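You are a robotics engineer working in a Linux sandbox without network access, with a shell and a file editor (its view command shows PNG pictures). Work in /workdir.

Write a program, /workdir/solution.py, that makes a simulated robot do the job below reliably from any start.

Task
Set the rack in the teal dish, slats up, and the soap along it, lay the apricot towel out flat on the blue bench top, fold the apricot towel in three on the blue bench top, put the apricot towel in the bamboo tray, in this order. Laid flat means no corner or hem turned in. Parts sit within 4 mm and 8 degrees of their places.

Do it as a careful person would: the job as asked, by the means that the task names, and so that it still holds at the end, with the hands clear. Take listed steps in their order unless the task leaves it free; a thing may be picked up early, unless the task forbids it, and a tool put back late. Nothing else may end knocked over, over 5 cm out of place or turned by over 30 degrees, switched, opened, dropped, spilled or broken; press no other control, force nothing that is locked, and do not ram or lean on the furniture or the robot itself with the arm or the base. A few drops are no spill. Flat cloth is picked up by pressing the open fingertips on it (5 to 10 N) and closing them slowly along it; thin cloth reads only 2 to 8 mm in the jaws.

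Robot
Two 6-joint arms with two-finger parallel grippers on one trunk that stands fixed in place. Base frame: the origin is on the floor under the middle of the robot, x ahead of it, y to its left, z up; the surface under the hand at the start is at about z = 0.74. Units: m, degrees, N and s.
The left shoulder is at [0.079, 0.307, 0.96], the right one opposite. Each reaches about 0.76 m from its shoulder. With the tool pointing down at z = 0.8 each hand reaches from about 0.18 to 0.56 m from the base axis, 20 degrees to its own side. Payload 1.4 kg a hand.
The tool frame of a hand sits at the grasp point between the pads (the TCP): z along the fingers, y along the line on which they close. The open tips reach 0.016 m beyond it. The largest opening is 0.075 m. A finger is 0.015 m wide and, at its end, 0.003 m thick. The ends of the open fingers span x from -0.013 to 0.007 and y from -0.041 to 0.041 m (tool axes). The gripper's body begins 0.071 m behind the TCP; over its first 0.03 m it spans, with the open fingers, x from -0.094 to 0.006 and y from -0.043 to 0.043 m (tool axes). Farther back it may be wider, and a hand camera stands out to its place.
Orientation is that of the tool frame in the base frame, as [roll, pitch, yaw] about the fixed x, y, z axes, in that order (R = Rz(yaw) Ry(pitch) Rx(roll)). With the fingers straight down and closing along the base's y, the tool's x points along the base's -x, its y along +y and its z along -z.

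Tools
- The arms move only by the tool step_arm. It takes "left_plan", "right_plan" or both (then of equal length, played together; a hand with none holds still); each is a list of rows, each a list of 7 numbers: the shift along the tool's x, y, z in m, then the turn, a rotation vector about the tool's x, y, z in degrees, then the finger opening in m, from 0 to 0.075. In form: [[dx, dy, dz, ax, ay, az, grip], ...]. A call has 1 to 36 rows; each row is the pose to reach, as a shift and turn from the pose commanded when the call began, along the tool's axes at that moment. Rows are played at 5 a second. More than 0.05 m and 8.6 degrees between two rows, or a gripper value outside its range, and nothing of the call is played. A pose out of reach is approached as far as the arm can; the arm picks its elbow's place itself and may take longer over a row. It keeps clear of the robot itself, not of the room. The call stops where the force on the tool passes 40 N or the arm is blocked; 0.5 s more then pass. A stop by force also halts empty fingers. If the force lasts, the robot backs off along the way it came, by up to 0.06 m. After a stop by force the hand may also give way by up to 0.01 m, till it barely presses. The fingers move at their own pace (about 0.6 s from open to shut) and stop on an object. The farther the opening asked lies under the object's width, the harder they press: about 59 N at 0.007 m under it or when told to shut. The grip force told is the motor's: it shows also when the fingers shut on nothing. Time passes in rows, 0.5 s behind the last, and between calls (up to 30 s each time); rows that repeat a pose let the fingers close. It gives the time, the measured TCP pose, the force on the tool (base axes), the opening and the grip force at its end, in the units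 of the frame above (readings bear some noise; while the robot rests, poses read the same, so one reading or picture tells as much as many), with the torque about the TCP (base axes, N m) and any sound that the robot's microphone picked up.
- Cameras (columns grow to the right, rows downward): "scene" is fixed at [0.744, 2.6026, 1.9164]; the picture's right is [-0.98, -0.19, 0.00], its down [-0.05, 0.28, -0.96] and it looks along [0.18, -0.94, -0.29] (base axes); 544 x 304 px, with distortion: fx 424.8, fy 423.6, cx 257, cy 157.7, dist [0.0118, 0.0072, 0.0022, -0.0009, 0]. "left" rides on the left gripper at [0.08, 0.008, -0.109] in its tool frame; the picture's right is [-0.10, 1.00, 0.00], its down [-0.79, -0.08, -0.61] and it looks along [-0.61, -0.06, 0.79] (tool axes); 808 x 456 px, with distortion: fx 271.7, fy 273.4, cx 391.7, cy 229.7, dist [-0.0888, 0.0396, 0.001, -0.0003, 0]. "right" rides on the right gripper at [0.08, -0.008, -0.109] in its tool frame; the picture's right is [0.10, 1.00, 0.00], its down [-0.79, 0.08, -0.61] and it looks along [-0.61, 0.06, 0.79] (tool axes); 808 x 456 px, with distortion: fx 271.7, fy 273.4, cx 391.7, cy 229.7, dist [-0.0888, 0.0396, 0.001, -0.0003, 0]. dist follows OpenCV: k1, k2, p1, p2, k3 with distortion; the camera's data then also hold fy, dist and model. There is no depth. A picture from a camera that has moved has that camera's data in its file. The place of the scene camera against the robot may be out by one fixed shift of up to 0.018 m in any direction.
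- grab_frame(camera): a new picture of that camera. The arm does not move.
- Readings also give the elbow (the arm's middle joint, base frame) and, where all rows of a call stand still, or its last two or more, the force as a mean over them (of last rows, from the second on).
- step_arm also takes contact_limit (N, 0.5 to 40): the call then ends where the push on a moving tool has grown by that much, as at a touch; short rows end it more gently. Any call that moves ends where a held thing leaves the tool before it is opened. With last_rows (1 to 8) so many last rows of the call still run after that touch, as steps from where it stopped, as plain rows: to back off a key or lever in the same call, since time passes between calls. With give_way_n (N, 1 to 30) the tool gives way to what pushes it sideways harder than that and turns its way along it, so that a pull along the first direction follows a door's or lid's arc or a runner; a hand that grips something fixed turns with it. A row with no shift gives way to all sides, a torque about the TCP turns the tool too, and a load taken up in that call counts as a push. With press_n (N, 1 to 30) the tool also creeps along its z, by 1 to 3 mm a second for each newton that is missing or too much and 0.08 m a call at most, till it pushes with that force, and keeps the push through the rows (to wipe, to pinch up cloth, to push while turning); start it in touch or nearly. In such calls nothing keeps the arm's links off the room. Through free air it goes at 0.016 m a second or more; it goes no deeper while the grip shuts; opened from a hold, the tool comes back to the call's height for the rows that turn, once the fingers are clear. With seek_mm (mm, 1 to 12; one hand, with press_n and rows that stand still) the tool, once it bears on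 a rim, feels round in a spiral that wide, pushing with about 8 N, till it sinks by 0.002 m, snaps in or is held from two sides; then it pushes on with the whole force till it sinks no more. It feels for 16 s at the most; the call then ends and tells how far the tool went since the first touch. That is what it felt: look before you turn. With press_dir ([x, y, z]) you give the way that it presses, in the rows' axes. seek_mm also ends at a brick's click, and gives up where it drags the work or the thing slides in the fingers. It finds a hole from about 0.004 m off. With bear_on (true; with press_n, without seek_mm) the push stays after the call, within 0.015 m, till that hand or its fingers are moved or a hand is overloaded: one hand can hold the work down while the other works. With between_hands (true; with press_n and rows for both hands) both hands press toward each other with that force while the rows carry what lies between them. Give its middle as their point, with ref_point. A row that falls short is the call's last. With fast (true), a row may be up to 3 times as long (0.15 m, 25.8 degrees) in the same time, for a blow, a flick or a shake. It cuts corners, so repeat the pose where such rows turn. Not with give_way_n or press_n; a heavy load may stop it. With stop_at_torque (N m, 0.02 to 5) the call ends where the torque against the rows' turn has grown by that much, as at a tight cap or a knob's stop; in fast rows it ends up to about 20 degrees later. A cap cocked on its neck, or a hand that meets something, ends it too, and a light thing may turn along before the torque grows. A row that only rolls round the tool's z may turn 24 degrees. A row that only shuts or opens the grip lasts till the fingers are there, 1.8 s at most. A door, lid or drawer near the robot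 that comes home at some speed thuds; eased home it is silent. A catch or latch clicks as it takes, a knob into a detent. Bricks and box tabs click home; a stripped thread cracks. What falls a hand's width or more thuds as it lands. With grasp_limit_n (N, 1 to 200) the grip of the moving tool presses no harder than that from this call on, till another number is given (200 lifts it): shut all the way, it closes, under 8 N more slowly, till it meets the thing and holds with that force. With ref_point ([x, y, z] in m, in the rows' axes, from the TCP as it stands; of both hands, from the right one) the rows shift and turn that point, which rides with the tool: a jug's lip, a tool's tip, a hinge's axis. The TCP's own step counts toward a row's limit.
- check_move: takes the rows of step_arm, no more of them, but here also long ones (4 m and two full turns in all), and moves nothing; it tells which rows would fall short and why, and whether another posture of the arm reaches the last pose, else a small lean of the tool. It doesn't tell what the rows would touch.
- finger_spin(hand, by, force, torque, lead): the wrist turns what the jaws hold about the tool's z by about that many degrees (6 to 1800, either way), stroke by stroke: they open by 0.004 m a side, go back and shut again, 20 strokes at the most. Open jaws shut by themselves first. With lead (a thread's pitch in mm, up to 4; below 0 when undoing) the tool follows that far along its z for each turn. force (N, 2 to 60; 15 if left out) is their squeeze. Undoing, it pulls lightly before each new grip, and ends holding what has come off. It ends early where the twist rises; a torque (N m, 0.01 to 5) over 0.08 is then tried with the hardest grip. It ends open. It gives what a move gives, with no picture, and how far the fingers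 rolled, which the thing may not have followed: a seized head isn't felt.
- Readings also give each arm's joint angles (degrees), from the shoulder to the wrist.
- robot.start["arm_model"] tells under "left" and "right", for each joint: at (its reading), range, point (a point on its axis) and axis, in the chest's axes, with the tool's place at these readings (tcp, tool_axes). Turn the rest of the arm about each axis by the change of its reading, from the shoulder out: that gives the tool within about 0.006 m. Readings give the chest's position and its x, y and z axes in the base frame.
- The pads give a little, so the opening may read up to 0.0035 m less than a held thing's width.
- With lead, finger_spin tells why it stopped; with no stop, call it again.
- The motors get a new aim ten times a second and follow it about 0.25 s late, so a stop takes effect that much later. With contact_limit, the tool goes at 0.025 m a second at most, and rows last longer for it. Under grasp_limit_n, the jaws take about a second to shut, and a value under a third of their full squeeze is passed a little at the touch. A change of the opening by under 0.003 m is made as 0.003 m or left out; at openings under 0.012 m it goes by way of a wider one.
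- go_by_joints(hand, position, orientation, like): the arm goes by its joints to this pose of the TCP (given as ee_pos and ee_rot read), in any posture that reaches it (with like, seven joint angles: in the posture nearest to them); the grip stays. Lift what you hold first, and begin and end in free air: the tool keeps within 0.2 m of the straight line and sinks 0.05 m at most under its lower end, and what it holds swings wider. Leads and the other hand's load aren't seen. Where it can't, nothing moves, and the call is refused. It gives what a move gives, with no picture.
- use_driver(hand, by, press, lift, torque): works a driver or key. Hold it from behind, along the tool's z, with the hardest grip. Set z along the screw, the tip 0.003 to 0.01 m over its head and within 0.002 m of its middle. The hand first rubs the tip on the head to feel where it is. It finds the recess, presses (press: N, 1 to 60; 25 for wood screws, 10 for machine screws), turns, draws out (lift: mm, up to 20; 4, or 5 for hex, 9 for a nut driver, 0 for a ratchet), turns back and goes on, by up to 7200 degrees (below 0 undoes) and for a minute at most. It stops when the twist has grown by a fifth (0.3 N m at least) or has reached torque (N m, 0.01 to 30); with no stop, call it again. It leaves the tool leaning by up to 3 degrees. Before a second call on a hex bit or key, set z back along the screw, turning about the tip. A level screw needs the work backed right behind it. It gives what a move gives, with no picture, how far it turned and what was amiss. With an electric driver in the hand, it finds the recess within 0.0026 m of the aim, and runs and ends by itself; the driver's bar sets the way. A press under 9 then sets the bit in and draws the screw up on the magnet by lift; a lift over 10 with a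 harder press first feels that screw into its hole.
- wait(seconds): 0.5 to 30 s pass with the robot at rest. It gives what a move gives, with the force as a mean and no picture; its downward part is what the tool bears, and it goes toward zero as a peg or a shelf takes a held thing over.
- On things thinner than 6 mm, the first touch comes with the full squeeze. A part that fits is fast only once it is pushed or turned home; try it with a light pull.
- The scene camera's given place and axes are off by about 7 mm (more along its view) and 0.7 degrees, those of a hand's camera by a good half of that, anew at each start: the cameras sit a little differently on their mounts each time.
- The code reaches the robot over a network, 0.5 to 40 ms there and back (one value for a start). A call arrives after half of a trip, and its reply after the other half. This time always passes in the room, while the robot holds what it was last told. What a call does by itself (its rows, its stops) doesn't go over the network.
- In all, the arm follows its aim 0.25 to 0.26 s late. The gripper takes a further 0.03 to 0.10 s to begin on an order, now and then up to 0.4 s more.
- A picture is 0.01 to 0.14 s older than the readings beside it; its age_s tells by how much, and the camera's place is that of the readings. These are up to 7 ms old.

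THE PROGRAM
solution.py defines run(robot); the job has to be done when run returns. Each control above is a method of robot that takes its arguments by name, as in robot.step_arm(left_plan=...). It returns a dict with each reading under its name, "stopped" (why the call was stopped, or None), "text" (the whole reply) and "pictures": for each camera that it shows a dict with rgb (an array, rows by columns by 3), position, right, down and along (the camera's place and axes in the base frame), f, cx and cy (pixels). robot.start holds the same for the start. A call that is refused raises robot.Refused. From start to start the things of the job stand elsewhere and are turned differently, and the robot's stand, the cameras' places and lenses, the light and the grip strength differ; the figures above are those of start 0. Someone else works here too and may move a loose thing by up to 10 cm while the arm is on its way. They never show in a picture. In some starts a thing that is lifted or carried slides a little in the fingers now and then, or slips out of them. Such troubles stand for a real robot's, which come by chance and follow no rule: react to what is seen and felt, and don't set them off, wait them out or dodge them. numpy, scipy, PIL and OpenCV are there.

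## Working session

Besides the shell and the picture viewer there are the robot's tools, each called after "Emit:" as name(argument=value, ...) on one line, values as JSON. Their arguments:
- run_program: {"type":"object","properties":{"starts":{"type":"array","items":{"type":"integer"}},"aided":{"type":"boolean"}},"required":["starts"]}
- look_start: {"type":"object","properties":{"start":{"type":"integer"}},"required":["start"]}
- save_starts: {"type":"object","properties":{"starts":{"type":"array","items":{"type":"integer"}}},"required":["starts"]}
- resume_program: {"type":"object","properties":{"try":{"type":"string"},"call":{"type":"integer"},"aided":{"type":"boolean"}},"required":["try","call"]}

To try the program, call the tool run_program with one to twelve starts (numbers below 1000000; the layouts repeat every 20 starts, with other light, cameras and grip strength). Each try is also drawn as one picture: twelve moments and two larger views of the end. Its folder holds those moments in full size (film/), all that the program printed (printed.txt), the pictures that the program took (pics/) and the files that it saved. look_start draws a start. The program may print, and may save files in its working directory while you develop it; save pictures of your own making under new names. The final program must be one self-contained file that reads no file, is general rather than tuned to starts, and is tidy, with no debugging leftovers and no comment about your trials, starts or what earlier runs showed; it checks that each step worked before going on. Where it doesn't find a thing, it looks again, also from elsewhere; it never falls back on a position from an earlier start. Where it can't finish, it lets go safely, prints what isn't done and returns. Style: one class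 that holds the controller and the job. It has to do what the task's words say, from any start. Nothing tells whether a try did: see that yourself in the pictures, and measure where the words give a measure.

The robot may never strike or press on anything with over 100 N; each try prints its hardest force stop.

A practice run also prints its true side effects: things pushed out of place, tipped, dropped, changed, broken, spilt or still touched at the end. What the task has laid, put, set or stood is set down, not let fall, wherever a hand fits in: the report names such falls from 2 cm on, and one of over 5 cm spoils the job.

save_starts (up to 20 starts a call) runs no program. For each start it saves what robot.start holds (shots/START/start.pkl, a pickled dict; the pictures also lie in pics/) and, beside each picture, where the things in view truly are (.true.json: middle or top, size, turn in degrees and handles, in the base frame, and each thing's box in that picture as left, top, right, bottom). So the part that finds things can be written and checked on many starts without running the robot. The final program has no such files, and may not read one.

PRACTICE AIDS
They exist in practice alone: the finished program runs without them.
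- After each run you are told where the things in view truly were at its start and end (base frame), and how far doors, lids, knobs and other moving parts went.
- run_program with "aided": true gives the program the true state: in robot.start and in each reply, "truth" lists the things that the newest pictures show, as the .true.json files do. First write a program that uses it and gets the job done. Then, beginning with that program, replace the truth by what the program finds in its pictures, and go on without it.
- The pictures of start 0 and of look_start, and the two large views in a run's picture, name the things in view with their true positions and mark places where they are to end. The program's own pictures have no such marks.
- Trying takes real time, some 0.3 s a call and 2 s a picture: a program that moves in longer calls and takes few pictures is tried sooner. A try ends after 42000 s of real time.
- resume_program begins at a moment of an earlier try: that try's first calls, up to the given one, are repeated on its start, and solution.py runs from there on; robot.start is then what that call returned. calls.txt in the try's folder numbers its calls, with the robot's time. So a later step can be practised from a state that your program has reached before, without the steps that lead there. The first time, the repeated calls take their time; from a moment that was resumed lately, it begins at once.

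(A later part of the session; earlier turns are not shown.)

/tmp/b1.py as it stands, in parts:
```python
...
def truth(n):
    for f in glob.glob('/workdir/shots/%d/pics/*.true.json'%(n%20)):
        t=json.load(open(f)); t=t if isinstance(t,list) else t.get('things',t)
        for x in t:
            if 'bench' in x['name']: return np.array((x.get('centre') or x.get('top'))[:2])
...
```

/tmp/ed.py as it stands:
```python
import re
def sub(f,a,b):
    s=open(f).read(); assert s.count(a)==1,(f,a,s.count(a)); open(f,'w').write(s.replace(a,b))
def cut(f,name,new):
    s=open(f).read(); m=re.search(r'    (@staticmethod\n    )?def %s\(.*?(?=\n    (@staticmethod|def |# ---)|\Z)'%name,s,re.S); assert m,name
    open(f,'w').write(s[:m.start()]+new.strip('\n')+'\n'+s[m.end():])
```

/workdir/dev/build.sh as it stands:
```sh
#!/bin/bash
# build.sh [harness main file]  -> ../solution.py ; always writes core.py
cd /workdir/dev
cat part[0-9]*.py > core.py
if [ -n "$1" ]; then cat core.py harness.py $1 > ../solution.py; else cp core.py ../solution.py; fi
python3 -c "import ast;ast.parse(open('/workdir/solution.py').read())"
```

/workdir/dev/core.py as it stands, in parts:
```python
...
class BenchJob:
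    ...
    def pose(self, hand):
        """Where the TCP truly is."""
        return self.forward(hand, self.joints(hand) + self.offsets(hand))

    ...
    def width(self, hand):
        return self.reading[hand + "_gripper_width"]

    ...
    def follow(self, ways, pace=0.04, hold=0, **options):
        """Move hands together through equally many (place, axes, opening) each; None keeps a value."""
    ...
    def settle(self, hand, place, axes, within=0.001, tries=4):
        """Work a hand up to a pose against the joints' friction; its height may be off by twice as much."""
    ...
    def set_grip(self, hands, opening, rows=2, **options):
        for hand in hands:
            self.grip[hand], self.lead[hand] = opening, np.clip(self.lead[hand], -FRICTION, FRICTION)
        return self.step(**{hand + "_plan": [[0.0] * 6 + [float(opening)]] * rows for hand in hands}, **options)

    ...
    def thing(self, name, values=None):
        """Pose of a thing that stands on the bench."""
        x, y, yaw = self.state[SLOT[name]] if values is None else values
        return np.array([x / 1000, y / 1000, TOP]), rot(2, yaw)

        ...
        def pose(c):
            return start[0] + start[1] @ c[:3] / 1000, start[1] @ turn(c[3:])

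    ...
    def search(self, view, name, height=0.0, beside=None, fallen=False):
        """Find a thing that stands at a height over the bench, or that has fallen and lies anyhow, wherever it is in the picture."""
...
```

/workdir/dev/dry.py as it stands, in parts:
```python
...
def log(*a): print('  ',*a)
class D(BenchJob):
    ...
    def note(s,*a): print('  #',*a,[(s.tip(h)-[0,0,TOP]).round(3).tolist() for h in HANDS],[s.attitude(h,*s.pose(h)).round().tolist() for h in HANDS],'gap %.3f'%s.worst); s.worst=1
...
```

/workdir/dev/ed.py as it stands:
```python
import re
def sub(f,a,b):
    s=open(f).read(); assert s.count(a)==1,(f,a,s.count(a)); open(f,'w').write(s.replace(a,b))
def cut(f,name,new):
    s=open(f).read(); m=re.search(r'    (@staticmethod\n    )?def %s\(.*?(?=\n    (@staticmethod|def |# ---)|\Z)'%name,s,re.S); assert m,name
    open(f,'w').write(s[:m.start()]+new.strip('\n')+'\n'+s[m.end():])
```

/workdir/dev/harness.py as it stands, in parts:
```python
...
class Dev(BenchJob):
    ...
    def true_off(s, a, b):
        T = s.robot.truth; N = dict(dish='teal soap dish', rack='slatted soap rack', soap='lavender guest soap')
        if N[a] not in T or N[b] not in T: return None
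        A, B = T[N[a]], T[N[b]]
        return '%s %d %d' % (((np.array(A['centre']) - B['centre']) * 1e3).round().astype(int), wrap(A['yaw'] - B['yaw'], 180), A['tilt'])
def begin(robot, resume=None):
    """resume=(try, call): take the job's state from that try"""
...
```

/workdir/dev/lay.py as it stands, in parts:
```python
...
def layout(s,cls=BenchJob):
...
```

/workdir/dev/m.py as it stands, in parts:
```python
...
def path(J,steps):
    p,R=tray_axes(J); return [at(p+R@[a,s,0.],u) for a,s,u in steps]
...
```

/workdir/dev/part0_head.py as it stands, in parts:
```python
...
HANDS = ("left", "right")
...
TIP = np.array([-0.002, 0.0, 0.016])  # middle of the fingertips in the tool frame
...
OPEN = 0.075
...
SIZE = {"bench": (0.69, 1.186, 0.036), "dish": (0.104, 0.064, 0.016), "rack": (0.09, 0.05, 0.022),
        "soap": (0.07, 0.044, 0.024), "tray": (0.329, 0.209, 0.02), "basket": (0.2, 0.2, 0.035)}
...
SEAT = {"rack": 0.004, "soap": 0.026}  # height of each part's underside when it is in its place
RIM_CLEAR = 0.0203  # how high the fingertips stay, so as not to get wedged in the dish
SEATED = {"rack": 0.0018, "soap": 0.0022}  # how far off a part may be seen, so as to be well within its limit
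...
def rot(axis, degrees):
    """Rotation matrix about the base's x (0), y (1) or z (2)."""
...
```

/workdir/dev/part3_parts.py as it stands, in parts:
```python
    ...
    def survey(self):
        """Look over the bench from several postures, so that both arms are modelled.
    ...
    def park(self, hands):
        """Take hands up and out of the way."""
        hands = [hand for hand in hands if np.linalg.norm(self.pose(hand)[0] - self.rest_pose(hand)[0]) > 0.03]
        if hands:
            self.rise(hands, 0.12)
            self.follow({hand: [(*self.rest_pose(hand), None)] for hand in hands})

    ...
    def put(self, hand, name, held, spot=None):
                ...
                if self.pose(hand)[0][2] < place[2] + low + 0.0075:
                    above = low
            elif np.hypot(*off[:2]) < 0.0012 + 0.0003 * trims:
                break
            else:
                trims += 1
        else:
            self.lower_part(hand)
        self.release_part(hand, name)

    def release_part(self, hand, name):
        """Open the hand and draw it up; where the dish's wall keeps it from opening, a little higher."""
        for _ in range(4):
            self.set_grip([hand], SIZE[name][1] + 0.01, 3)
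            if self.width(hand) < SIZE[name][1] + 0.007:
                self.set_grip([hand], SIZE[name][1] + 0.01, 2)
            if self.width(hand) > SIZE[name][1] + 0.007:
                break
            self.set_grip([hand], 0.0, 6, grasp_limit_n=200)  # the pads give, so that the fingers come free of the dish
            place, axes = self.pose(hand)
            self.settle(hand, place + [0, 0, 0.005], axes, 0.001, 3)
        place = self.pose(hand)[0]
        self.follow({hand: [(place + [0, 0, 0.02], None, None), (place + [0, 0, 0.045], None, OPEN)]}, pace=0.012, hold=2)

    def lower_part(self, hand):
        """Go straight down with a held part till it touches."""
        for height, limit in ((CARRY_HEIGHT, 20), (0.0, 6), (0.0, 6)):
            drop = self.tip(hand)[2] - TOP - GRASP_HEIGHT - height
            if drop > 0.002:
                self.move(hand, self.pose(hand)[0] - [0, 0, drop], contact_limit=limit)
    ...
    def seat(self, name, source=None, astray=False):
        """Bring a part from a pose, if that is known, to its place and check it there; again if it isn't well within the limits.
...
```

```bash
cd /workdir/dev; export PYTHONPATH=$PYTHONPATH:.:/tmp
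grep -l "set_grip<release_part<put[<a-z]* 4 " ../runs/0[345]*/log.txt | wc -l; ls ../runs/0[345]*/log.txt | wc -l
python3 - <<'P'
from ed import *
f='part3_parts.py'
cut(f,'release_part','''    def release_part(self, hand, name):
        """Open the hand and draw it up. Where the dish's wall keeps it from opening, it rocks itself free and opens a little higher."""
        place, axes = self.pose(hand)
        for higher in (0.004, 0.006, 0.008, 0.01, 0.01):
            self.set_grip([hand], SIZE[name][1] + 0.01, 3)
            if self.width(hand) < SIZE[name][1] + 0.007:
                self.set_grip([hand], SIZE[name][1] + 0.01, 2)
            if self.width(hand) > SIZE[name][1] + 0.007:
                break
            tip = place + axes @ TIP + [0, 0, higher]
            self.set_grip([hand], 0.0, 4, grasp_limit_n=200)
            self.settle(hand, tip - axes @ TIP, axes, 0.001, 3)
            self.follow({hand: [(tip - axes @ rot(1, lean) @ TIP, axes @ rot(1, lean), None) for lean in (7, -7, 0)]}, hold=1)
            self.settle(hand, tip - axes @ TIP, axes, 0.001, 3)
        else:
            raise RuntimeError(f"the hand can't let go of the {name}")
        place = self.pose(hand)[0]
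        self.follow({hand: [(place + [0, 0, 0.02], None, None), (place + [0, 0, 0.045], None, OPEN)]}, pace=0.012, hold=2)
''')
sub('part0_head.py','RIM_CLEAR = 0.0203','RIM_CLEAR = 0.0215')
P
cat > m_parts2.py <<'P'
def run(robot):
    J = begin(robot)
    for name in ('check_parts','seat','put'):
        def wrap_(f,name):
            def g(*a):
                r=f(*a); log('  ##',name.upper(),J.robot.n,round(J.robot.time),[x for x in a if isinstance(x,str)],J.true_off('rack','dish'),'|',J.true_off('soap','dish'),J.robot.truth['teal soap dish']['centre'],J.robot.truth['teal soap dish']['yaw']); return r
            return g
        setattr(Dev,name,wrap_(getattr(Dev,name),name))
    try:
        J.survey(); log('  ## survey',J.robot.n,J.tips_known)
        for name in ("rack", "soap"): J.seat(name, J.thing(name) if name in J.found else None)
        J.park(HANDS)
    except Exception: print(traceback.format_exc()[-600:])
    print(J.robot.n,'sim',J.robot.time,'real', round(time.time() - J.robot.t0))
P
./build.sh m_parts2.py
cat > /tmp/d7.py <<'P'
import sys; sys.path.insert(0,'/tmp')
from dry import *
J,T=layout(7,D); J.tips_known=set(); J.survey(); J.note('end'); J.park(['left']); J.park(['right'])
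P
python3 /tmp/d7.py
```

```text
1
71Traceback (most recent call last):
  File "/tmp/d7.py", line 3, in <module>
    J,T=layout(7,D); J.tips_known=set(); J.survey(); J.note('end'); J.park(['left']); J.park(['right'])
                                         ~~~~~~~~^^
  File "/workdir/dev/core.py", line 770, in survey
    self.place_bench([self.take_view(hand) for hand in HANDS])
                      ~~~~~~~~~~~~~~^^^^^^
  File "/workdir/dev/core.py", line 720, in take_view
    self.reading.update(self.robot.grab_frame(camera=hand))
                        ^^^^^^^^^^^^^^^^^^^^^
AttributeError: 'types.SimpleNamespace' object has no attribute 'grab_frame'
```

```bash
cd /workdir/dev; export PYTHONPATH=$PYTHONPATH:.:/tmp; sed -i 's/J.tips_known=set();/J.tips_known=set(); J.found.add("bench");/' /tmp/d7.py; python3 /tmp/d7.py
```

```text
  # end [[0.488, 0.189, 0.213], [0.488, -0.109, 0.213]] [[20.0, 14.0, 5.0], [19.0, -23.0, -8.0]] gap 0.176
```

Emit:
run_program(starts=[567,571,547,507,511,215,303,505,517,319,558,508], aided=true)

```text
start 567: the program ran to its end; ended at 100 s after 106 calls; force stops 0; side effects: none; picture: runs/057_start567/film.png
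truly, at the start (base frame, m): teal soap dish middle [0.423, -0.034, 0.748], turned -88.0 degrees; slatted soap rack middle [0.422, -0.153, 0.751], turned 151.0 degrees; lavender guest soap middle [0.438, 0.134, 0.752], turned 132.0 degrees; apricot towel middle [0.521, -0.329, 0.76], its own corners [[0.439, -0.226, 0.769], [0.42, -0.405, 0.747], [0.593, -0.434, 0.782], [0.622, -0.247, 0.747]], 31% lying open; blue bench top top [0.678, 0.12, 0.74], turned -90.0 degrees; guest tray top [0.542, 0.451, 0.745], turned -90.0 degrees; towel basket middle [0.523, -0.329, 0.757], turned -96.0 degrees
truly, at the end (base frame, m): teal soap dish middle [0.423, -0.034, 0.748], turned -88.0 degrees; slatted soap rack middle [0.422, -0.033, 0.755], turned -88.0 degrees; lavender guest soap middle [0.422, -0.036, 0.778], turned 92.0 degrees; apricot towel middle [0.521, -0.329, 0.76], its own corners [[0.439, -0.226, 0.769], [0.42, -0.405, 0.747], [0.593, -0.434, 0.782], [0.622, -0.247, 0.747]], 31% lying open; blue bench top top [0.678, 0.12, 0.74], turned -90.0 degrees; guest tray top [0.542, 0.451, 0.745], turned -90.0 degrees; bamboo tray middle [0.542, 0.451, 0.75], turned -90.0 degrees; towel basket middle [0.523, -0.329, 0.757], turned -96.0 degrees
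106 sim 99.5 real 143

start 571: the program ran to its end; ended at 88 s after 96 calls; force stops 0; side effects: none; picture: runs/057_start571/film.png
truly, at the start (base frame, m): teal soap dish middle [0.431, 0.084, 0.748], turned 41.0 degrees; slatted soap rack middle [0.416, -0.059, 0.751], turned 56.0 degrees; lavender guest soap middle [0.392, 0.199, 0.752], turned 64.0 degrees; apricot towel middle [0.481, -0.249, 0.76], its own corners [[0.397, -0.148, 0.769], [0.382, -0.328, 0.747], [0.556, -0.353, 0.782], [0.58, -0.164, 0.747]], 31% lying open; blue bench top top [0.678, 0.22, 0.74], turned -90.0 degrees; guest tray top [0.531, 0.622, 0.745], turned -89.0 degrees; towel basket middle [0.483, -0.249, 0.757], turned -95.0 degrees
truly, at the end (base frame, m): teal soap dish middle [0.431, 0.084, 0.748], turned 41.0 degrees; slatted soap rack middle [0.431, 0.087, 0.755], turned 42.0 degrees; lavender guest soap middle [0.431, 0.084, 0.778], turned 41.0 degrees; apricot towel middle [0.481, -0.249, 0.76], its own corners [[0.397, -0.148, 0.769], [0.382, -0.328, 0.747], [0.556, -0.353, 0.782], [0.58, -0.164, 0.747]], 31% lying open; blue bench top top [0.678, 0.22, 0.74], turned -90.0 degrees; guest tray top [0.531, 0.622, 0.745], turned -89.0 degrees; towel basket middle [0.483, -0.249, 0.757], turned -95.0 degrees; bamboo tray middle [0.531, 0.622, 0.75], turned -89.0 degrees
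96 sim 87.5 real 126

start 547: the program ran to its end; ended at 108 s after 120 calls; force stops 0; side effects: none; picture: runs/057_start547/film.png
truly, at the start (base frame, m): teal soap dish middle [0.423, -0.034, 0.748], turned -88.0 degrees; slatted soap rack middle [0.422, -0.153, 0.751], turned 151.0 degrees; lavender guest soap middle [0.438, 0.134, 0.752], turned 132.0 degrees; apricot towel middle [0.521, -0.329, 0.76], its own corners [[0.439, -0.226, 0.769], [0.42, -0.405, 0.747], [0.593, -0.435, 0.782], [0.622, -0.247, 0.747]], 31% lying open; blue bench top top [0.678, 0.12, 0.74], turned -90.0 degrees; guest tray top [0.542, 0.451, 0.745], turned -90.0 degrees; towel basket middle [0.523, -0.33, 0.757], turned -96.0 degrees; bamboo tray middle [0.542, 0.451, 0.75], turned -90.0 degrees
truly, at the end (base frame, m): teal soap dish middle [0.423, -0.034, 0.748], turned -88.0 degrees; slatted soap rack middle [0.423, -0.034, 0.755], turned -88.0 degrees; lavender guest soap middle [0.422, -0.034, 0.778], turned 91.0 degrees; apricot towel middle [0.521, -0.329, 0.76], its own corners [[0.439, -0.226, 0.769], [0.42, -0.405, 0.747], [0.593, -0.435, 0.782], [0.622, -0.247, 0.747]], 31% lying open; blue bench top top [0.678, 0.12, 0.74], turned -90.0 degrees; guest tray top [0.542, 0.451, 0.745], turned -90.0 degrees; bamboo tray middle [0.542, 0.451, 0.75], turned -90.0 degrees; towel basket middle [0.523, -0.33, 0.757], turned -96.0 degrees
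120 sim 108.1 real 157

start 507: the program ran to its end; ended at 105 s after 111 calls; force stops 0; side effects: none; picture: runs/057_start507/film.png
truly, at the start (base frame, m): teal soap dish middle [0.423, -0.034, 0.748], turned -88.0 degrees; slatted soap rack middle [0.422, -0.153, 0.751], turned 151.0 degrees; lavender guest soap middle [0.438, 0.134, 0.752], turned 132.0 degrees; apricot towel middle [0.521, -0.329, 0.76], its own corners [[0.439, -0.226, 0.769], [0.42, -0.405, 0.747], [0.593, -0.435, 0.782], [0.622, -0.247, 0.747]], 31% lying open; blue bench top top [0.678, 0.12, 0.74], turned -90.0 degrees; guest tray top [0.542, 0.451, 0.745], turned -90.0 degrees; towel basket middle [0.523, -0.33, 0.757], turned -96.0 degrees
truly, at the end (base frame, m): teal soap dish middle [0.423, -0.034, 0.748], turned -88.0 degrees; slatted soap rack middle [0.422, -0.033, 0.755], turned -87.0 degrees; lavender guest soap middle [0.422, -0.033, 0.778], turned 93.0 degrees; apricot towel middle [0.521, -0.329, 0.76], its own corners [[0.439, -0.226, 0.769], [0.42, -0.405, 0.747], [0.593, -0.435, 0.782], [0.622, -0.247, 0.747]], 31% lying open; blue bench top top [0.678, 0.12, 0.74], turned -90.0 degrees; guest tray top [0.542, 0.451, 0.745], turned -90.0 degrees; bamboo tray middle [0.542, 0.451, 0.75], turned -90.0 degrees; towel basket middle [0.523, -0.33, 0.757], turned -96.0 degrees
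111 sim 104.5 real 147

start 511: the program ran to its end; ended at 69 s after 77 calls; force stops 0; side effects: none; picture: runs/057_start511/film.png
truly, at the start (base frame, m): teal soap dish middle [0.431, 0.084, 0.748], turned 41.0 degrees; slatted soap rack middle [0.416, -0.059, 0.751], turned 56.0 degrees; lavender guest soap middle [0.392, 0.199, 0.752], turned 64.0 degrees; apricot towel middle [0.481, -0.249, 0.76], its own corners [[0.397, -0.148, 0.769], [0.382, -0.328, 0.747], [0.556, -0.353, 0.782], [0.58, -0.164, 0.747]], 31% lying open; blue bench top top [0.678, 0.22, 0.74], turned -90.0 degrees; guest tray top [0.531, 0.622, 0.745], turned -89.0 degrees; towel basket middle [0.483, -0.249, 0.757], turned -95.0 degrees
truly, at the end (base frame, m): teal soap dish middle [0.431, 0.084, 0.748], turned 41.0 degrees; slatted soap rack middle [0.432, 0.084, 0.755], turned 39.0 degrees; lavender guest soap middle [0.431, 0.084, 0.778], turned 41.0 degrees; apricot towel middle [0.481, -0.249, 0.76], its own corners [[0.397, -0.148, 0.769], [0.382, -0.328, 0.747], [0.556, -0.353, 0.782], [0.58, -0.164, 0.747]], 31% lying open; blue bench top top [0.678, 0.22, 0.74], turned -90.0 degrees; guest tray top [0.531, 0.622, 0.745], turned -89.0 degrees; towel basket middle [0.483, -0.249, 0.757], turned -95.0 degrees; bamboo tray middle [0.531, 0.622, 0.75], turned -89.0 degrees
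77 sim 69.2 real 98

start 215: the program ran to its end; ended at 118 s after 143 calls; force stops 0; side effects: none; picture: runs/057_start215/film.png
truly, at the start (base frame, m): teal soap dish middle [0.446, -0.112, 0.748], turned -163.0 degrees; slatted soap rack middle [0.419, -0.249, 0.751], turned -66.0 degrees; lavender guest soap middle [0.4, -0.003, 0.752], turned -18.0 degrees; apricot towel middle [0.479, -0.44, 0.76], its own corners [[0.387, -0.346, 0.769], [0.387, -0.526, 0.747], [0.563, -0.537, 0.782], [0.571, -0.347, 0.747]], 31% lying open; blue bench top top [0.678, 0.02, 0.74], turned -90.0 degrees; guest tray top [0.523, 0.386, 0.745], turned -86.0 degrees; towel basket middle [0.481, -0.44, 0.757], turned -90.0 degrees
truly, at the end (base frame, m): teal soap dish middle [0.446, -0.112, 0.748], turned -163.0 degrees; slatted soap rack middle [0.446, -0.111, 0.755], turned 16.0 degrees; lavender guest soap middle [0.446, -0.111, 0.778], turned 16.0 degrees; apricot towel middle [0.479, -0.44, 0.76], its own corners [[0.387, -0.346, 0.769], [0.387, -0.526, 0.747], [0.563, -0.537, 0.782], [0.571, -0.347, 0.747]], 31% lying open; blue bench top top [0.678, 0.02, 0.74], turned -90.0 degrees; guest tray top [0.523, 0.386, 0.745], turned -86.0 degrees; towel basket middle [0.481, -0.44, 0.757], turned -90.0 degrees; bamboo tray middle [0.523, 0.386, 0.75], turned -86.0 degrees
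143 sim 118.2 real 169

start 303: the program ran to its end; ended at 101 s after 109 calls; force stops 0; side effects: none; picture: runs/057_start303/film.png
truly, at the start (base frame, m): teal soap dish middle [0.348, -0.039, 0.748], turned 94.0 degrees; slatted soap rack middle [0.32, -0.168, 0.751], turned -91.0 degrees; lavender guest soap middle [0.328, 0.106, 0.752], turned 91.0 degrees; apricot towel middle [0.43, -0.345, 0.76], its own corners [[0.351, -0.239, 0.769], [0.327, -0.418, 0.747], [0.5, -0.452, 0.782], [0.533, -0.265, 0.747]], 31% lying open; blue bench top top [0.578, 0.12, 0.74], turned -90.0 degrees; guest tray top [0.423, 0.463, 0.745], turned -94.0 degrees; bamboo tray middle [0.423, 0.463, 0.75], turned -94.0 degrees; towel basket middle [0.432, -0.345, 0.757], turned -98.0 degrees
truly, at the end (base frame, m): teal soap dish middle [0.349, -0.039, 0.748], turned 94.0 degrees; slatted soap rack middle [0.347, -0.039, 0.755], turned -87.0 degrees; lavender guest soap middle [0.348, -0.039, 0.778], turned 95.0 degrees; apricot towel middle [0.43, -0.345, 0.76], its own corners [[0.351, -0.239, 0.769], [0.327, -0.418, 0.747], [0.5, -0.452, 0.782], [0.533, -0.265, 0.747]], 31% lying open; blue bench top top [0.578, 0.12, 0.74], turned -90.0 degrees; guest tray top [0.423, 0.463, 0.745], turned -94.0 degrees; towel basket middle [0.432, -0.345, 0.757], turned -98.0 degrees; bamboo tray middle [0.423, 0.463, 0.75], turned -94.0 degrees
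109 sim 101.3 real 150

start 505: the program ran to its end; ended at 94 s after 104 calls; force stops 0; side effects: none; picture: runs/057_start505/film.png
truly, at the start (base frame, m): teal soap dish middle [0.446, 0.018, 0.748], turned -78.0 degrees; slatted soap rack middle [0.386, -0.11, 0.751], turned -95.0 degrees; lavender guest soap middle [0.418, 0.133, 0.752], turned -7.0 degrees; apricot towel middle [0.573, -0.253, 0.76], its own corners [[0.508, -0.139, 0.769], [0.462, -0.313, 0.747], [0.629, -0.368, 0.782], [0.685, -0.187, 0.747]], 31% lying open; blue bench top top [0.678, 0.17, 0.74], turned -90.0 degrees; guest tray top [0.529, 0.512, 0.745], turned -97.0 degrees; towel basket middle [0.575, -0.254, 0.757], turned -105.0 degrees
truly, at the end (base frame, m): teal soap dish middle [0.444, 0.018, 0.748], turned -78.0 degrees; slatted soap rack middle [0.442, 0.019, 0.755], turned -78.0 degrees; lavender guest soap middle [0.443, 0.016, 0.778], turned -77.0 degrees; apricot towel middle [0.573, -0.253, 0.76], its own corners [[0.508, -0.139, 0.769], [0.462, -0.313, 0.747], [0.629, -0.368, 0.782], [0.685, -0.187, 0.747]], 31% lying open; blue bench top top [0.678, 0.17, 0.74], turned -90.0 degrees; guest tray top [0.529, 0.512, 0.745], turned -97.0 degrees; bamboo tray middle [0.529, 0.512, 0.75], turned -97.0 degrees; towel basket middle [0.575, -0.254, 0.757], turned -105.0 degrees
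104 sim 93.9 real 136

start 517: the program ran to its end; ended at 70 s after 77 calls; force stops 0; side effects: none; picture: runs/057_start517/film.png
truly, at the start (base frame, m): teal soap dish middle [0.354, -0.065, 0.748], turned -102.0 degrees; slatted soap rack middle [0.368, -0.199, 0.751], turned 0.0 degrees; lavender guest soap middle [0.386, 0.113, 0.752], turned 161.0 degrees; apricot towel middle [0.534, -0.303, 0.76], its own corners [[0.446, -0.205, 0.769], [0.438, -0.385, 0.747], [0.613, -0.403, 0.782], [0.629, -0.214, 0.747]], 31% lying open; blue bench top top [0.628, 0.12, 0.74], turned -90.0 degrees; guest tray top [0.472, 0.47, 0.745], turned -96.0 degrees; bamboo tray middle [0.472, 0.47, 0.75], turned -96.0 degrees; towel basket middle [0.536, -0.303, 0.757], turned -93.0 degrees
truly, at the end (base frame, m): teal soap dish middle [0.354, -0.065, 0.748], turned -102.0 degrees; slatted soap rack middle [0.354, -0.065, 0.755], turned 79.0 degrees; lavender guest soap middle [0.354, -0.066, 0.778], turned 79.0 degrees; apricot towel middle [0.534, -0.303, 0.76], its own corners [[0.446, -0.205, 0.769], [0.438, -0.385, 0.747], [0.613, -0.403, 0.782], [0.629, -0.214, 0.747]], 31% lying open; blue bench top top [0.628, 0.12, 0.74], turned -90.0 degrees; guest tray top [0.472, 0.47, 0.745], turned -96.0 degrees; bamboo tray middle [0.472, 0.47, 0.75], turned -96.0 degrees; towel basket middle [0.536, -0.303, 0.757], turned -93.0 degrees
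77 sim 70.5 real 104

start 319: the program ran to its end; ended at 116 s after 123 calls; force stops 0; side effects: none; picture: runs/057_start319/film.png
truly, at the start (base frame, m): teal soap dish middle [0.436, 0.048, 0.748], turned -112.0 degrees; slatted soap rack middle [0.41, -0.111, 0.751], turned 78.0 degrees; lavender guest soap middle [0.439, 0.161, 0.752], turned 177.0 degrees; apricot towel middle [0.48, -0.293, 0.76], its own corners [[0.378, -0.211, 0.769], [0.399, -0.39, 0.747], [0.575, -0.38, 0.782], [0.56, -0.19, 0.747]], 31% lying open; blue bench top top [0.678, 0.17, 0.74], turned -90.0 degrees; guest tray top [0.535, 0.554, 0.745], turned -86.0 degrees; towel basket middle [0.482, -0.293, 0.757], turned -83.0 degrees
truly, at the end (base frame, m): teal soap dish middle [0.435, 0.048, 0.748], turned -111.0 degrees; slatted soap rack middle [0.433, 0.047, 0.755], turned 67.0 degrees; lavender guest soap middle [0.435, 0.048, 0.778], turned 68.0 degrees; apricot towel middle [0.48, -0.293, 0.76], its own corners [[0.378, -0.211, 0.769], [0.399, -0.39, 0.747], [0.575, -0.38, 0.782], [0.56, -0.19, 0.747]], 31% lying open; blue bench top top [0.678, 0.17, 0.74], turned -90.0 degrees; guest tray top [0.535, 0.554, 0.745], turned -86.0 degrees; towel basket middle [0.482, -0.293, 0.757], turned -83.0 degrees; bamboo tray middle [0.535, 0.554, 0.75], turned -86.0 degrees
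123 sim 116.0 real 168

start 558: the program ran to its end; ended at 70 s after 81 calls; force stops 0; side effects: none; picture: runs/057_start558/film.png
truly, at the start (base frame, m): teal soap dish middle [0.359, -0.096, 0.748], turned -111.0 degrees; slatted soap rack middle [0.371, -0.255, 0.751], turned -87.0 degrees; lavender guest soap middle [0.378, 0.049, 0.752], turned -96.0 degrees; apricot towel middle [0.545, -0.362, 0.76], its own corners [[0.434, -0.291, 0.769], [0.474, -0.466, 0.747], [0.648, -0.437, 0.782], [0.613, -0.25, 0.747]], 31% lying open; blue bench top top [0.628, 0.02, 0.74], turned -90.0 degrees; guest tray top [0.477, 0.397, 0.745], turned -95.0 degrees; bamboo tray middle [0.477, 0.397, 0.75], turned -95.0 degrees; towel basket middle [0.547, -0.361, 0.757], turned -77.0 degrees
truly, at the end (base frame, m): teal soap dish middle [0.359, -0.096, 0.748], turned -111.0 degrees; slatted soap rack middle [0.359, -0.096, 0.755], turned -112.0 degrees; lavender guest soap middle [0.359, -0.094, 0.778], turned -111.0 degrees; apricot towel middle [0.545, -0.362, 0.76], its own corners [[0.434, -0.291, 0.769], [0.474, -0.466, 0.747], [0.648, -0.437, 0.782], [0.613, -0.25, 0.747]], 31% lying open; blue bench top top [0.628, 0.02, 0.74], turned -90.0 degrees; guest tray top [0.477, 0.397, 0.745], turned -95.0 degrees; bamboo tray middle [0.477, 0.397, 0.75], turned -95.0 degrees; towel basket middle [0.547, -0.361, 0.757], turned -77.0 degrees
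81 sim 70.3 real 105

start 508: the program ran to its end; ended at 129 s after 135 calls; force stops 0; side effects: none; picture: runs/057_start508/film.png
truly, at the start (base frame, m): teal soap dish middle [0.404, -0.127, 0.748], turned -80.0 degrees; slatted soap rack middle [0.401, -0.27, 0.751], turned -75.0 degrees; lavender guest soap middle [0.417, 0.038, 0.752], turned -66.0 degrees; apricot towel middle [0.505, -0.445, 0.76], its own corners [[0.408, -0.356, 0.769], [0.418, -0.536, 0.747], [0.594, -0.537, 0.782], [0.592, -0.347, 0.747]], 30% lying open; guest tray top [0.53, 0.359, 0.745], turned -86.0 degrees; bamboo tray middle [0.53, 0.359, 0.75], turned -86.0 degrees; towel basket middle [0.507, -0.445, 0.757], turned -87.0 degrees
truly, at the end (base frame, m): teal soap dish middle [0.403, -0.127, 0.748], turned -80.0 degrees; slatted soap rack middle [0.402, -0.127, 0.755], turned 102.0 degrees; lavender guest soap middle [0.402, -0.128, 0.778], turned 100.0 degrees; apricot towel middle [0.505, -0.445, 0.76], its own corners [[0.408, -0.356, 0.769], [0.418, -0.536, 0.747], [0.594, -0.537, 0.782], [0.592, -0.347, 0.747]], 30% lying open; blue bench top top [0.678, 0.02, 0.74], turned -90.0 degrees; guest tray top [0.53, 0.359, 0.745], turned -86.0 degrees; towel basket middle [0.507, -0.445, 0.757], turned -87.0 degrees; bamboo tray middle [0.53, 0.359, 0.75], turned -86.0 degrees
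135 sim 128.5 real 186
```

```bash
cd /workdir/dev; cp clean50.py ../solution.py; for d in ../runs/057_*; do echo $(basename $d); grep "##" $d/log.txt | cut -c1-140; grep -B1 -A0 -m1 "set_grip<release_part" $d/log.txt | cut -c1-120; done
```

```text
057_start215
  ## survey 14 {'right', 'left'}
  ## PUT 46 41 ['right', 'rack'] [0 1 7] 0 0 | [-46 109   4] -35 0 [0.446, -0.112, 0.748] -163.0
  ## SEAT 47 41 ['rack'] [0 1 7] 0 0 | [-46 109   4] -35 0 [0.446, -0.112, 0.748] -163.0
  ## PUT 78 67 ['right', 'soap'] [0 1 7] 0 0 | [-3  0 30] 0 0 [0.446, -0.112, 0.748] -163.0
  ## PUT 110 91 ['right', 'soap'] [0 1 7] 0 0 | [ 2  0 30] 0 0 [0.446, -0.112, 0.748] -163.0
  ## PUT 140 115 ['right', 'soap'] [0 1 7] -1 0 | [ 0  1 30] -1 0 [0.446, -0.112, 0.748] -163.0
  ## SEAT 141 115 ['soap'] [0 1 7] -1 0 | [ 0  1 30] -1 0 [0.446, -0.112, 0.748] -163.0
    held rack est [-1.3 -0.2  7.8] -0.0 0 true [-1  1  8] 0 2
45 39.4 set_grip<release_part<put<g 3 R[ 0.443 -0.115  0.025] w0.0601 F[-0.8, -0.3, -0.3] 
057_start303
  ## survey 14 {'left', 'right'}
  ## PUT 49 44 ['right', 'rack'] [3 1 7] 0 0 | [-20 145   4] -3 0 [0.348, -0.039, 0.748] 94.0
  ## PUT 76 67 ['right', 'rack'] [-2  0  7] -1 0 | [-21 145   4] -3 0 [0.349, -0.039, 0.748] 94.0
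  ## SEAT 77 67 ['rack'] [-2  0  7] -1 0 | [-21 145   4] -3 0 [0.349, -0.039, 0.748] 94.0
  ## PUT 106 97 ['left', 'soap'] [-2  0  7] -1 0 | [-1  0 30] 1 0 [0.349, -0.039, 0.748] 94.0
  ## SEAT 107 97 ['soap'] [-2  0  7] -1 0 | [-1  0 30] 1 0 [0.349, -0.039, 0.748] 94.0
47 40.9 play_rows<move<settle 1 R[ 0.343 -0.043  0.028] w0.0000 F[1.2, 1.2, 0.7] 
48 42.5 set_grip<release_part<put<g 3 R[ 0.342 -0.043  0.028] w0.0603 F[0.2, -0.8, 0.2] 
057_start319
  ## survey 14 {'right', 'left'}
  ## PUT 65 55 ['right', 'rack'] [1 5 7] 0 0 | [  4 113   4] -72 0 [0.435, 0.048, 0.748] -111.0
  ## PUT 91 83 ['left', 'rack'] [-2 -1  7] -2 0 | [  4 113   4] -72 0 [0.435, 0.048, 0.748] -111.0
  ## SEAT 92 83 ['rack'] [-2 -1  7] -2 0 | [  4 113   4] -72 0 [0.435, 0.048, 0.748] -111.0
  ## PUT 120 112 ['left', 'soap'] [-2 -1  7] -2 0 | [ 0  0 30] -1 0 [0.435, 0.048, 0.748] -111.0
  ## SEAT 121 112 ['soap'] [-2 -1  7] -2 0 | [ 0  0 30] -1 0 [0.435, 0.048, 0.748] -111.0
    held rack est [0.5 1.9 8.2] 0.3 0 true [1 5 7] 0 0
64 53.2 set_grip<release_part<put<g 3 R[0.442 0.046 0.021] w0.0601 F[2.5, 1.4, -0.1] 
057_start505
  ## survey 14 {'right', 'left'}
  ## PUT 51 44 ['right', 'rack'] [-1  1  7] 0 0 | [-26 115   4] 71 0 [0.444, 0.018, 0.748] -78.0
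  ## SEAT 52 44 ['rack'] [-1  1  7] 0 0 | [-26 115   4] 71 0 [0.444, 0.018, 0.748] -78.0
  ## PUT 78 71 ['left', 'soap'] [-1  1  7] 0 0 | [ 1  0 30] 0 0 [0.444, 0.018, 0.748] -78.0
  ## PUT 101 90 ['left', 'soap'] [-2  1  7] 0 0 | [-1 -2 30] 1 0 [0.444, 0.018, 0.748] -78.0
  ## SEAT 102 90 ['soap'] [-2  1  7] 0 0 | [-1 -2 30] 1 0 [0.444, 0.018, 0.748] -78.0
    held rack est [-1.   0.2  7.1] 0.2 0 true [-2  2  7] 1 1
50 41.5 set_grip<release_part<put<g 3 R[0.452 0.025 0.02 ] w0.0603 F[-1.5, 0.2, 1.0] 
057_start507
  ## survey 14 {'right', 'left'}
  ## PUT 49 44 ['right', 'rack'] [-1  1  7] 1 0 | [ 15 168   4] 40 0 [0.423, -0.034, 0.748] -88.0
  ## SEAT 50 44 ['rack'] [-1  1  7] 1 0 | [ 15 168   4] 40 0 [0.423, -0.034, 0.748] -88.0
  ## PUT 79 73 ['left', 'soap'] [-1  1  7] 1 0 | [ 1 -2 30] 1 0 [0.423, -0.034, 0.748] -88.0
  ## PUT 108 101 ['right', 'soap'] [-1  1  7] 1 0 | [-1  1 30] 1 0 [0.423, -0.034, 0.748] -88.0
  ## SEAT 109 101 ['soap'] [-1  1  7] 1 0 | [-1  1 30] 1 0 [0.423, -0.034, 0.748] -88.0
    held rack est [ 0.  -0.7 10.4] 0.1 1 true [-1  0 12] 0 2
48 42.4 set_grip<release_part<put<g 3 R[ 0.431 -0.031  0.022] w0.0602 F[-1.8, -1.4, -0.3] 
057_start508
  ## survey 14 {'right', 'left'}
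  ## PUT 48 47 ['right', 'rack'] [-2 -2  7] 2 0 | [ 13 165   4] 14 0 [0.404, -0.127, 0.748] -80.0
  ## PUT 70 66 ['right', 'rack'] [ 1 -2  7] -1 0 | [ 13 165   4] 13 0 [0.404, -0.127, 0.748] -79.0
  ## PUT 102 91 ['right', 'rack'] [-1  0  7] 2 0 | [ 14 165   4] 14 0 [0.403, -0.127, 0.748] -80.0
  ## SEAT 103 91 ['rack'] [-1  0  7] 2 0 | [ 14 165   4] 14 0 [0.403, -0.127, 0.748] -80.0
  ## PUT 132 124 ['right', 'soap'] [-1  0  7] 2 0 | [-1 -1 30] 0 0 [0.403, -0.127, 0.748] -80.0
  ## SEAT 133 124 ['soap'] [-1  0  7] 2 0 | [-1 -1 30] 0 0 [0.403, -0.127, 0.748] -80.0
    held rack est [ 1.4 -0.5 11.4] 0.0 1 true [ 1 -2 12] 0 2
47 44.9 set_grip<release_part<put<g 3 R[ 0.411 -0.13   0.021] w0.0603 F[-0.8, 0.1, 1.3] 
057_start511
  ## survey 14 {'left', 'right'}
  ## PUT 42 40 ['left', 'rack'] [1 0 7] -2 0 | [-39 115   4] 23 0 [0.431, 0.084, 0.748] 41.0
  ## SEAT 43 40 ['rack'] [1 0 7] -2 0 | [-39 115   4] 23 0 [0.431, 0.084, 0.748] 41.0
  ## PUT 74 66 ['left', 'soap'] [1 0 7] -2 0 | [ 0  0 30] 0 0 [0.431, 0.084, 0.748] 41.0
  ## SEAT 75 66 ['soap'] [1 0 7] -2 0 | [ 0  0 30] 0 0 [0.431, 0.084, 0.748] 41.0
    held rack est [ 0.3  0.3 12.5] -0.0 1 true [ 1  1 13] 0 1
41 38.0 set_grip<release_part<put<g 3 L[0.426 0.089 0.018] w0.0603 F[1.1, -0.3, -0.8] 
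057_start517
  ## survey 14 {'right', 'left'}
  ## PUT 43 38 ['right', 'rack'] [0 0 7] 1 0 | [ 32 178   4] 83 0 [0.354, -0.065, 0.748] -102.0
  ## SEAT 44 38 ['rack'] [0 0 7] 1 0 | [ 32 178   4] 83 0 [0.354, -0.065, 0.748] -102.0
  ## PUT 74 67 ['right', 'soap'] [0 0 7] 1 0 | [ 0 -1 30] 1 0 [0.354, -0.065, 0.748] -102.0
  ## SEAT 75 67 ['soap'] [0 0 7] 1 0 | [ 0 -1 30] 1 0 [0.354, -0.065, 0.748] -102.0
    held rack est [-0.5  0.   9. ] 0.5 1 true [-1  0  9] 1 0
42 35.6 set_grip<release_part<put<g 3 R[ 0.352 -0.068  0.02 ] w0.0602 F[-0.5, -0.4, 0.5] 
057_start547
  ## survey 14 {'left', 'right'}
  ## PUT 58 49 ['right', 'rack'] [0 0 7] 0 0 | [ 15 168   4] 40 0 [0.423, -0.034, 0.748] -88.0
  ## SEAT 59 49 ['rack'] [0 0 7] 0 0 | [ 15 168   4] 40 0 [0.423, -0.034, 0.748] -88.0
  ## PUT 97 83 ['left', 'soap'] [0 0 7] 0 0 | [ 0 -4 30] 0 0 [0.423, -0.034, 0.748] -88.0
  ## PUT 117 104 ['right', 'soap'] [0 0 7] 0 0 | [-1  0 30] -1 0 [0.423, -0.034, 0.748] -88.0
  ## SEAT 118 104 ['soap'] [0 0 7] 0 0 | [-1  0 30] -1 0 [0.423, -0.034, 0.748] -88.0
    held rack est [ 0.3 -0.5  7.5] -0.1 1 true [0 0 8] 0 1
57 47.4 set_grip<release_part<put<g 3 R[ 0.431 -0.028  0.019] w0.0605 F[-0.4, 0.2, -0.4] 
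057_start558
  ## survey 14 {'right', 'left'}
  ## PUT 51 43 ['right', 'rack'] [0 0 7] -2 0 | [ 19 145   4] 15 0 [0.359, -0.096, 0.748] -111.0
  ## SEAT 52 43 ['rack'] [0 0 7] -2 0 | [ 19 145   4] 15 0 [0.359, -0.096, 0.748] -111.0
  ## PUT 78 67 ['right', 'soap'] [0 0 7] -1 0 | [ 0  2 30] 0 0 [0.359, -0.096, 0.748] -111.0
  ## SEAT 79 67 ['soap'] [0 0 7] -1 0 | [ 0  2 30] 0 0 [0.359, -0.096, 0.748] -111.0
    held rack est [ 0.3 -0.   8.7] -0.1 0 true [ 0  0 10] 0 2
50 41.4 set_grip<release_part<put<g 3 R[ 0.373 -0.099  0.023] w0.0603 F[1.2, 0.9, -0.3] 
057_start567
  ## survey 14 {'right', 'left'}
  ## PUT 71 64 ['right', 'rack'] [-1  1  7] 0 0 | [ 15 168   4] 40 0 [0.423, -0.034, 0.748] -88.0
  ## SEAT 72 64 ['rack'] [-1  1  7] 0 0 | [ 15 168   4] 40 0 [0.423, -0.034, 0.748] -88.0
  ## PUT 103 96 ['left', 'soap'] [-1  1  7] 0 0 | [-1 -2 30] 0 0 [0.423, -0.034, 0.748] -88.0
  ## SEAT 104 96 ['soap'] [-1  1  7] 0 0 | [-1 -2 30] 0 0 [0.423, -0.034, 0.748] -88.0
    held rack est [-0.1 -0.5  8.2] -0.1 1 true [-1  1  8] 0 1
70 62.1 set_grip<release_part<put<g 3 R[ 0.432 -0.031  0.025] w0.0600 F[0.9, 0.2, -0.9] 
057_start571
  ## survey 14 {'right', 'left'}
  ## PUT 62 56 ['right', 'rack'] [0 3 7] 1 0 | [-39 115   4] 23 0 [0.431, 0.084, 0.748] 41.0
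  ## SEAT 63 56 ['rack'] [0 3 7] 1 0 | [-39 115   4] 23 0 [0.431, 0.084, 0.748] 41.0
  ## PUT 93 84 ['left', 'soap'] [0 3 7] 1 0 | [ 0  0 30] 0 0 [0.431, 0.084, 0.748] 41.0
  ## SEAT 94 84 ['soap'] [0 3 7] 1 0 | [ 0  0 30] 0 0 [0.431, 0.084, 0.748] 41.0
    held rack est [-0.9  1.7  7.2] 0.4 0 true [0 3 7] 1 0
61 53.8 set_grip<release_part<put<g 3 R[0.427 0.086 0.024] w0.0598 F[2.3, 3.0, -1.3] 
```

```bash
cd /workdir/dev; cat > /tmp/w4.py <<'P'
import re,glob,sys,os
import numpy as np
for p in sys.argv[1:]:
  for d in sorted(glob.glob('/workdir/runs/'+p)):
    tip=None; out=[]; 
    for l in open(d+'/log.txt'):
        m=re.search(r'([LR])\[\s*(\S+)\s+(\S+)\s+(\S+?)\s*\] w(\S+)',l)
        if m and ' R[' in l or m and ' L[' in l:
            tip=float(m.group(4)); hand=m.group(1); w=float(m.group(5))
            if 'set_grip<close_on' in l: out.append(f'| {hand} g{tip*1e3:.0f} w{w*1e3:.1f}:')
        m=re.search(r'held (rack|soap) est \[\s*(\S+)\s+(\S+)\s+(\S+?)\s*\].*true \[\s*(\S+)\s+(\S+)\s+(\S+?)\]',l)
        if m:
            half=11 if m.group(1)=='rack' else 12
            est=float(m.group(4))+8-half; tr=float(m.group(7))+8-half
            out.append(f'{m.group(1)[0]}{tip*1e3-est:.0f}({est-tr:+.0f})')
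        if 'take_from_basket' in l: break
    print(os.path.basename(d),' '.join(out))
P
python3 /tmp/w4.py '044_*' '054_*' '057_*' | cut -c1-260
```

```text
044_start500 | R g16 w49.1: r18(-1) r16(-0) r16(-0) | R g16 w53.5: r13(-1) r14(-2) | R g18 w43.6: s16(-0) s16(+1) s16(+0)
044_start501 | R g13 w49.2: r15(-0) r13(+0) r14(-0) r13(-0) | L g16 w43.6: s16(+1) s15(+1) s14(+1)
044_start502 | R g15 w49.4: | R g25 w49.1: r18(+1) r18(-1) r17(-0) r17(-1) | R g13 w43.5: s19(+1) s21(+0) s21(-0)
044_start503 | R g15 w49.3: r22(-1) r22(-2) r20(-0) r20(-1) r19(-1) | L g13 w43.6: s15(+1) s12(+2) s12(+0)
044_start504 | R g13 w49.3: r13(-0) r14(-0) r14(+0) | R g13 w43.5: s13(+0) s11(+1) s11(+1)
044_start505 | R g13 w49.4: r16(-0) r14(-1) r12(+0) | L g13 w43.7: s14(+0) s14(+0) s12(+1) s13(+1)
044_start506 | R g14 w49.1: r14(-0) r14(-0) r15(+0) | R g13 w43.5: s11(+1) s11(+1) s12(+1)
044_start507 | R g14 w49.1: r19(-2) r15(-2) r12(-1) r12(-2) | R g18 w49.3: r15(-1) r16(-2) | L g15 w43.5: s17(-2) s15(-0) s15(-1)
044_start508 | R g14 w49.3: r18(-1) r18(+0) r22(-0) r22(-2) | R g17 w43.6: s20(-1) s19(-1) s21(-2) s21(-2) | R g40 w43.6: s15(-1) s15(-0) | R g39 w43.6: | R g38 w43.6: s13(-1) s12(-0) s12(-0) s12(-1)
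044_start511 | L g13 w49.5: r12(-0) r11(+1) r12(-0) r13(-0) r11(-0) | L g15 w43.5: s16(-1) s13(+0) s13(+1) s12(+1)
044_start512 | R g15 w49.3: r21(-1) r19(-1) r19(+0) r19(+0) | R g15 w43.6: | R g15 w43.4: s13(+0) s12(+1) s12(+2) | R g43 w43.4: s15(+2) s15(+2) s14(+3) | R g47 w43.3: s18(+2) s19(+3) s19(+1) s21(+1) | R g47 w43.2: s19(+1) s19(+2)
044_start517 | R g13 w49.3: r15(-0) r15(-1) r14(-0) | R g18 w49.3: r15(-1) r14(-0) r15(-1) | R g15 w43.7: s14(+0) s14(-1) s14(-0)
054_start545 | R g14 w49.4: r17(+0) r13(-0) r14(-1) r13(-1) r14(-1) | L g13 w43.7: s13(+1) s15(+0) s12(-0) | L g40 w43.7: s13(+0) s12(-1) s13(-1) | L g19 w49.4: r14(-0) r15(-0) r14(-0) | L g12 w43.4: s14(+0) s13(+1) s13(+0) s13(+1) | L g41 w43.7: s14(+0) s14(+
054_start547 | R g14 w49.3: r16(-0) r13(-0) r16(-3) r13(+0) | L g13 w43.6: s15(-1) s12(+0) s12(-0) s12(+1) | L g39 w43.6: s13(+0) s12(-1) s13(-1) | R g21 w49.3: r17(+0) r18(-0) r18(-1) | L g10 w43.6: s12(+0) s12(+0) s11(-0)
054_start556 | R g14 w49.2: r16(-0) r14(+0) r14(-1) | L g14 w43.5: s14(+1) s13(+1) s12(+1) | L g38 w43.5: s13(+0) s12(+1) s13(+1) s12(+1) | L g17 w49.2: r14(-1) r13(-1) r13(-0) | R g15 w43.5: s16(+0) s16(+0) s14(+0) s14(+1)
054_start558 | R g14 w49.2: r16(-1) r15(-1) r14(-1) | R g16 w43.7: | R g17 w49.2: r16(-3) r14(-1) r15(-2) r15(-1) | R g19 w49.2: r15(-1) r16(-1) | R g14 w43.7: s13(-0) s13(-1) s14(-2)
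054_start567 | R g14 w49.1: r17(+1) r14(+2) r14(+1)
054_start571 | L g11 w49.3: r10(-0) r10(-1) r15(-0) | L g14 w43.5: s16(+0) s14(+0) s13(+1) | R g40 w43.5: s12(+1) s13(-0) s13(+0) s12(-1) s13(-1) s14(-2) | L g18 w49.3: r14(-1) r15(-1) | L g18 w49.3: r14(-0) r15(-0) r14(-1) | R g16 w43.5: s20(+0) s19(+0) s18(+
057_start215 | R g14 w49.1: r21(+0) r21(-1) r19(-0) r20(-0) | R g16 w43.7: s19(-0) s18(+0) s18(+0) s18(+0) | R g40 w43.7: s15(+0) s14(+1) s14(+0) | R g42 w43.7: s17(+0) s17(+0) s16(+1)
057_start303 | R g13 w49.3: r20(+0) r20(+0) r20(+1) r22(+0) r23(+0) | R g19 w49.2: r15(-1) r15(-1) | L g15 w43.5: s17(-0) s14(+1) s14(+0)
057_start319 | R g16 w49.3: r20(+0) r18(-1) r19(+0) r19(-1) r18(+2) r18(+1) | L g18 w49.3: r14(+0) r15(+0) | L g16 w43.6: s18(+0) s16(+0) s17(-1)
057_start505 | R g17 w49.4: r20(-1) r16(-0) r17(-1) r16(-1) r16(+0) | L g14 w43.7: s15(+0) s14(+1) s13(+0) | L g36 w43.7: s10(+0) s10(+0)
057_start507 | R g16 w49.1: r20(-1) r16(-1) r15(-1) r15(-2) | L g15 w43.5: s17(-0) s17(-1) s15(+0) | R g38 w43.5: s14(-2) s14(-1) s14(-1)
057_start508 | R g14 w49.3: r17(-1) r14(-1) r14(-1) r14(-1) | R g21 w49.1: r18(-2) r18(-1) | R g17 w49.1: r21(-1) r22(-2) r21(-2) r21(-2) | R g15 w43.6: s18(+0) s17(+0) s18(-1)
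057_start511 | L g11 w49.5: r9(-0) r8(-0) r10(-0) | L g13 w43.5: s15(+0) s13(+1) s12(+1) s13(+1) s12(+1)
057_start517 | R g13 w49.3: r17(-1) r15(-0) r15(+0) r14(+0) | R g12 w43.7: s11(-1) s10(-1) s9(+2)
057_start547 | R g15 w49.3: r18(+0) r15(-0) r15(-0) r14(-0) r15(+0) r14(-0) | L g13 w43.6: s15(+0) s15(+0) s13(-0) s15(+0) s14(+0) s14(+0) | R g40 w43.6: s14(-0) s14(+1)
057_start558 | R g16 w49.2: r18(-1) r18(-1) r17(-2) r16(-0) r17(-1) | R g14 w43.7: s13(-1) s12(-0) s12(-0)
057_start567 | R g16 w49.1: r20(+1) r20(+0) r19(+1) r20(+0) | L g13 w43.5: s15(-1) s13(+0) s14(+0)
057_start571 | R g14 w49.3: r22(+0) r22(-1) r20(-0) r19(-0) r21(+0) | L g12 w43.5: s13(+1) s12(+1) s14(-1) s14(+0)
```

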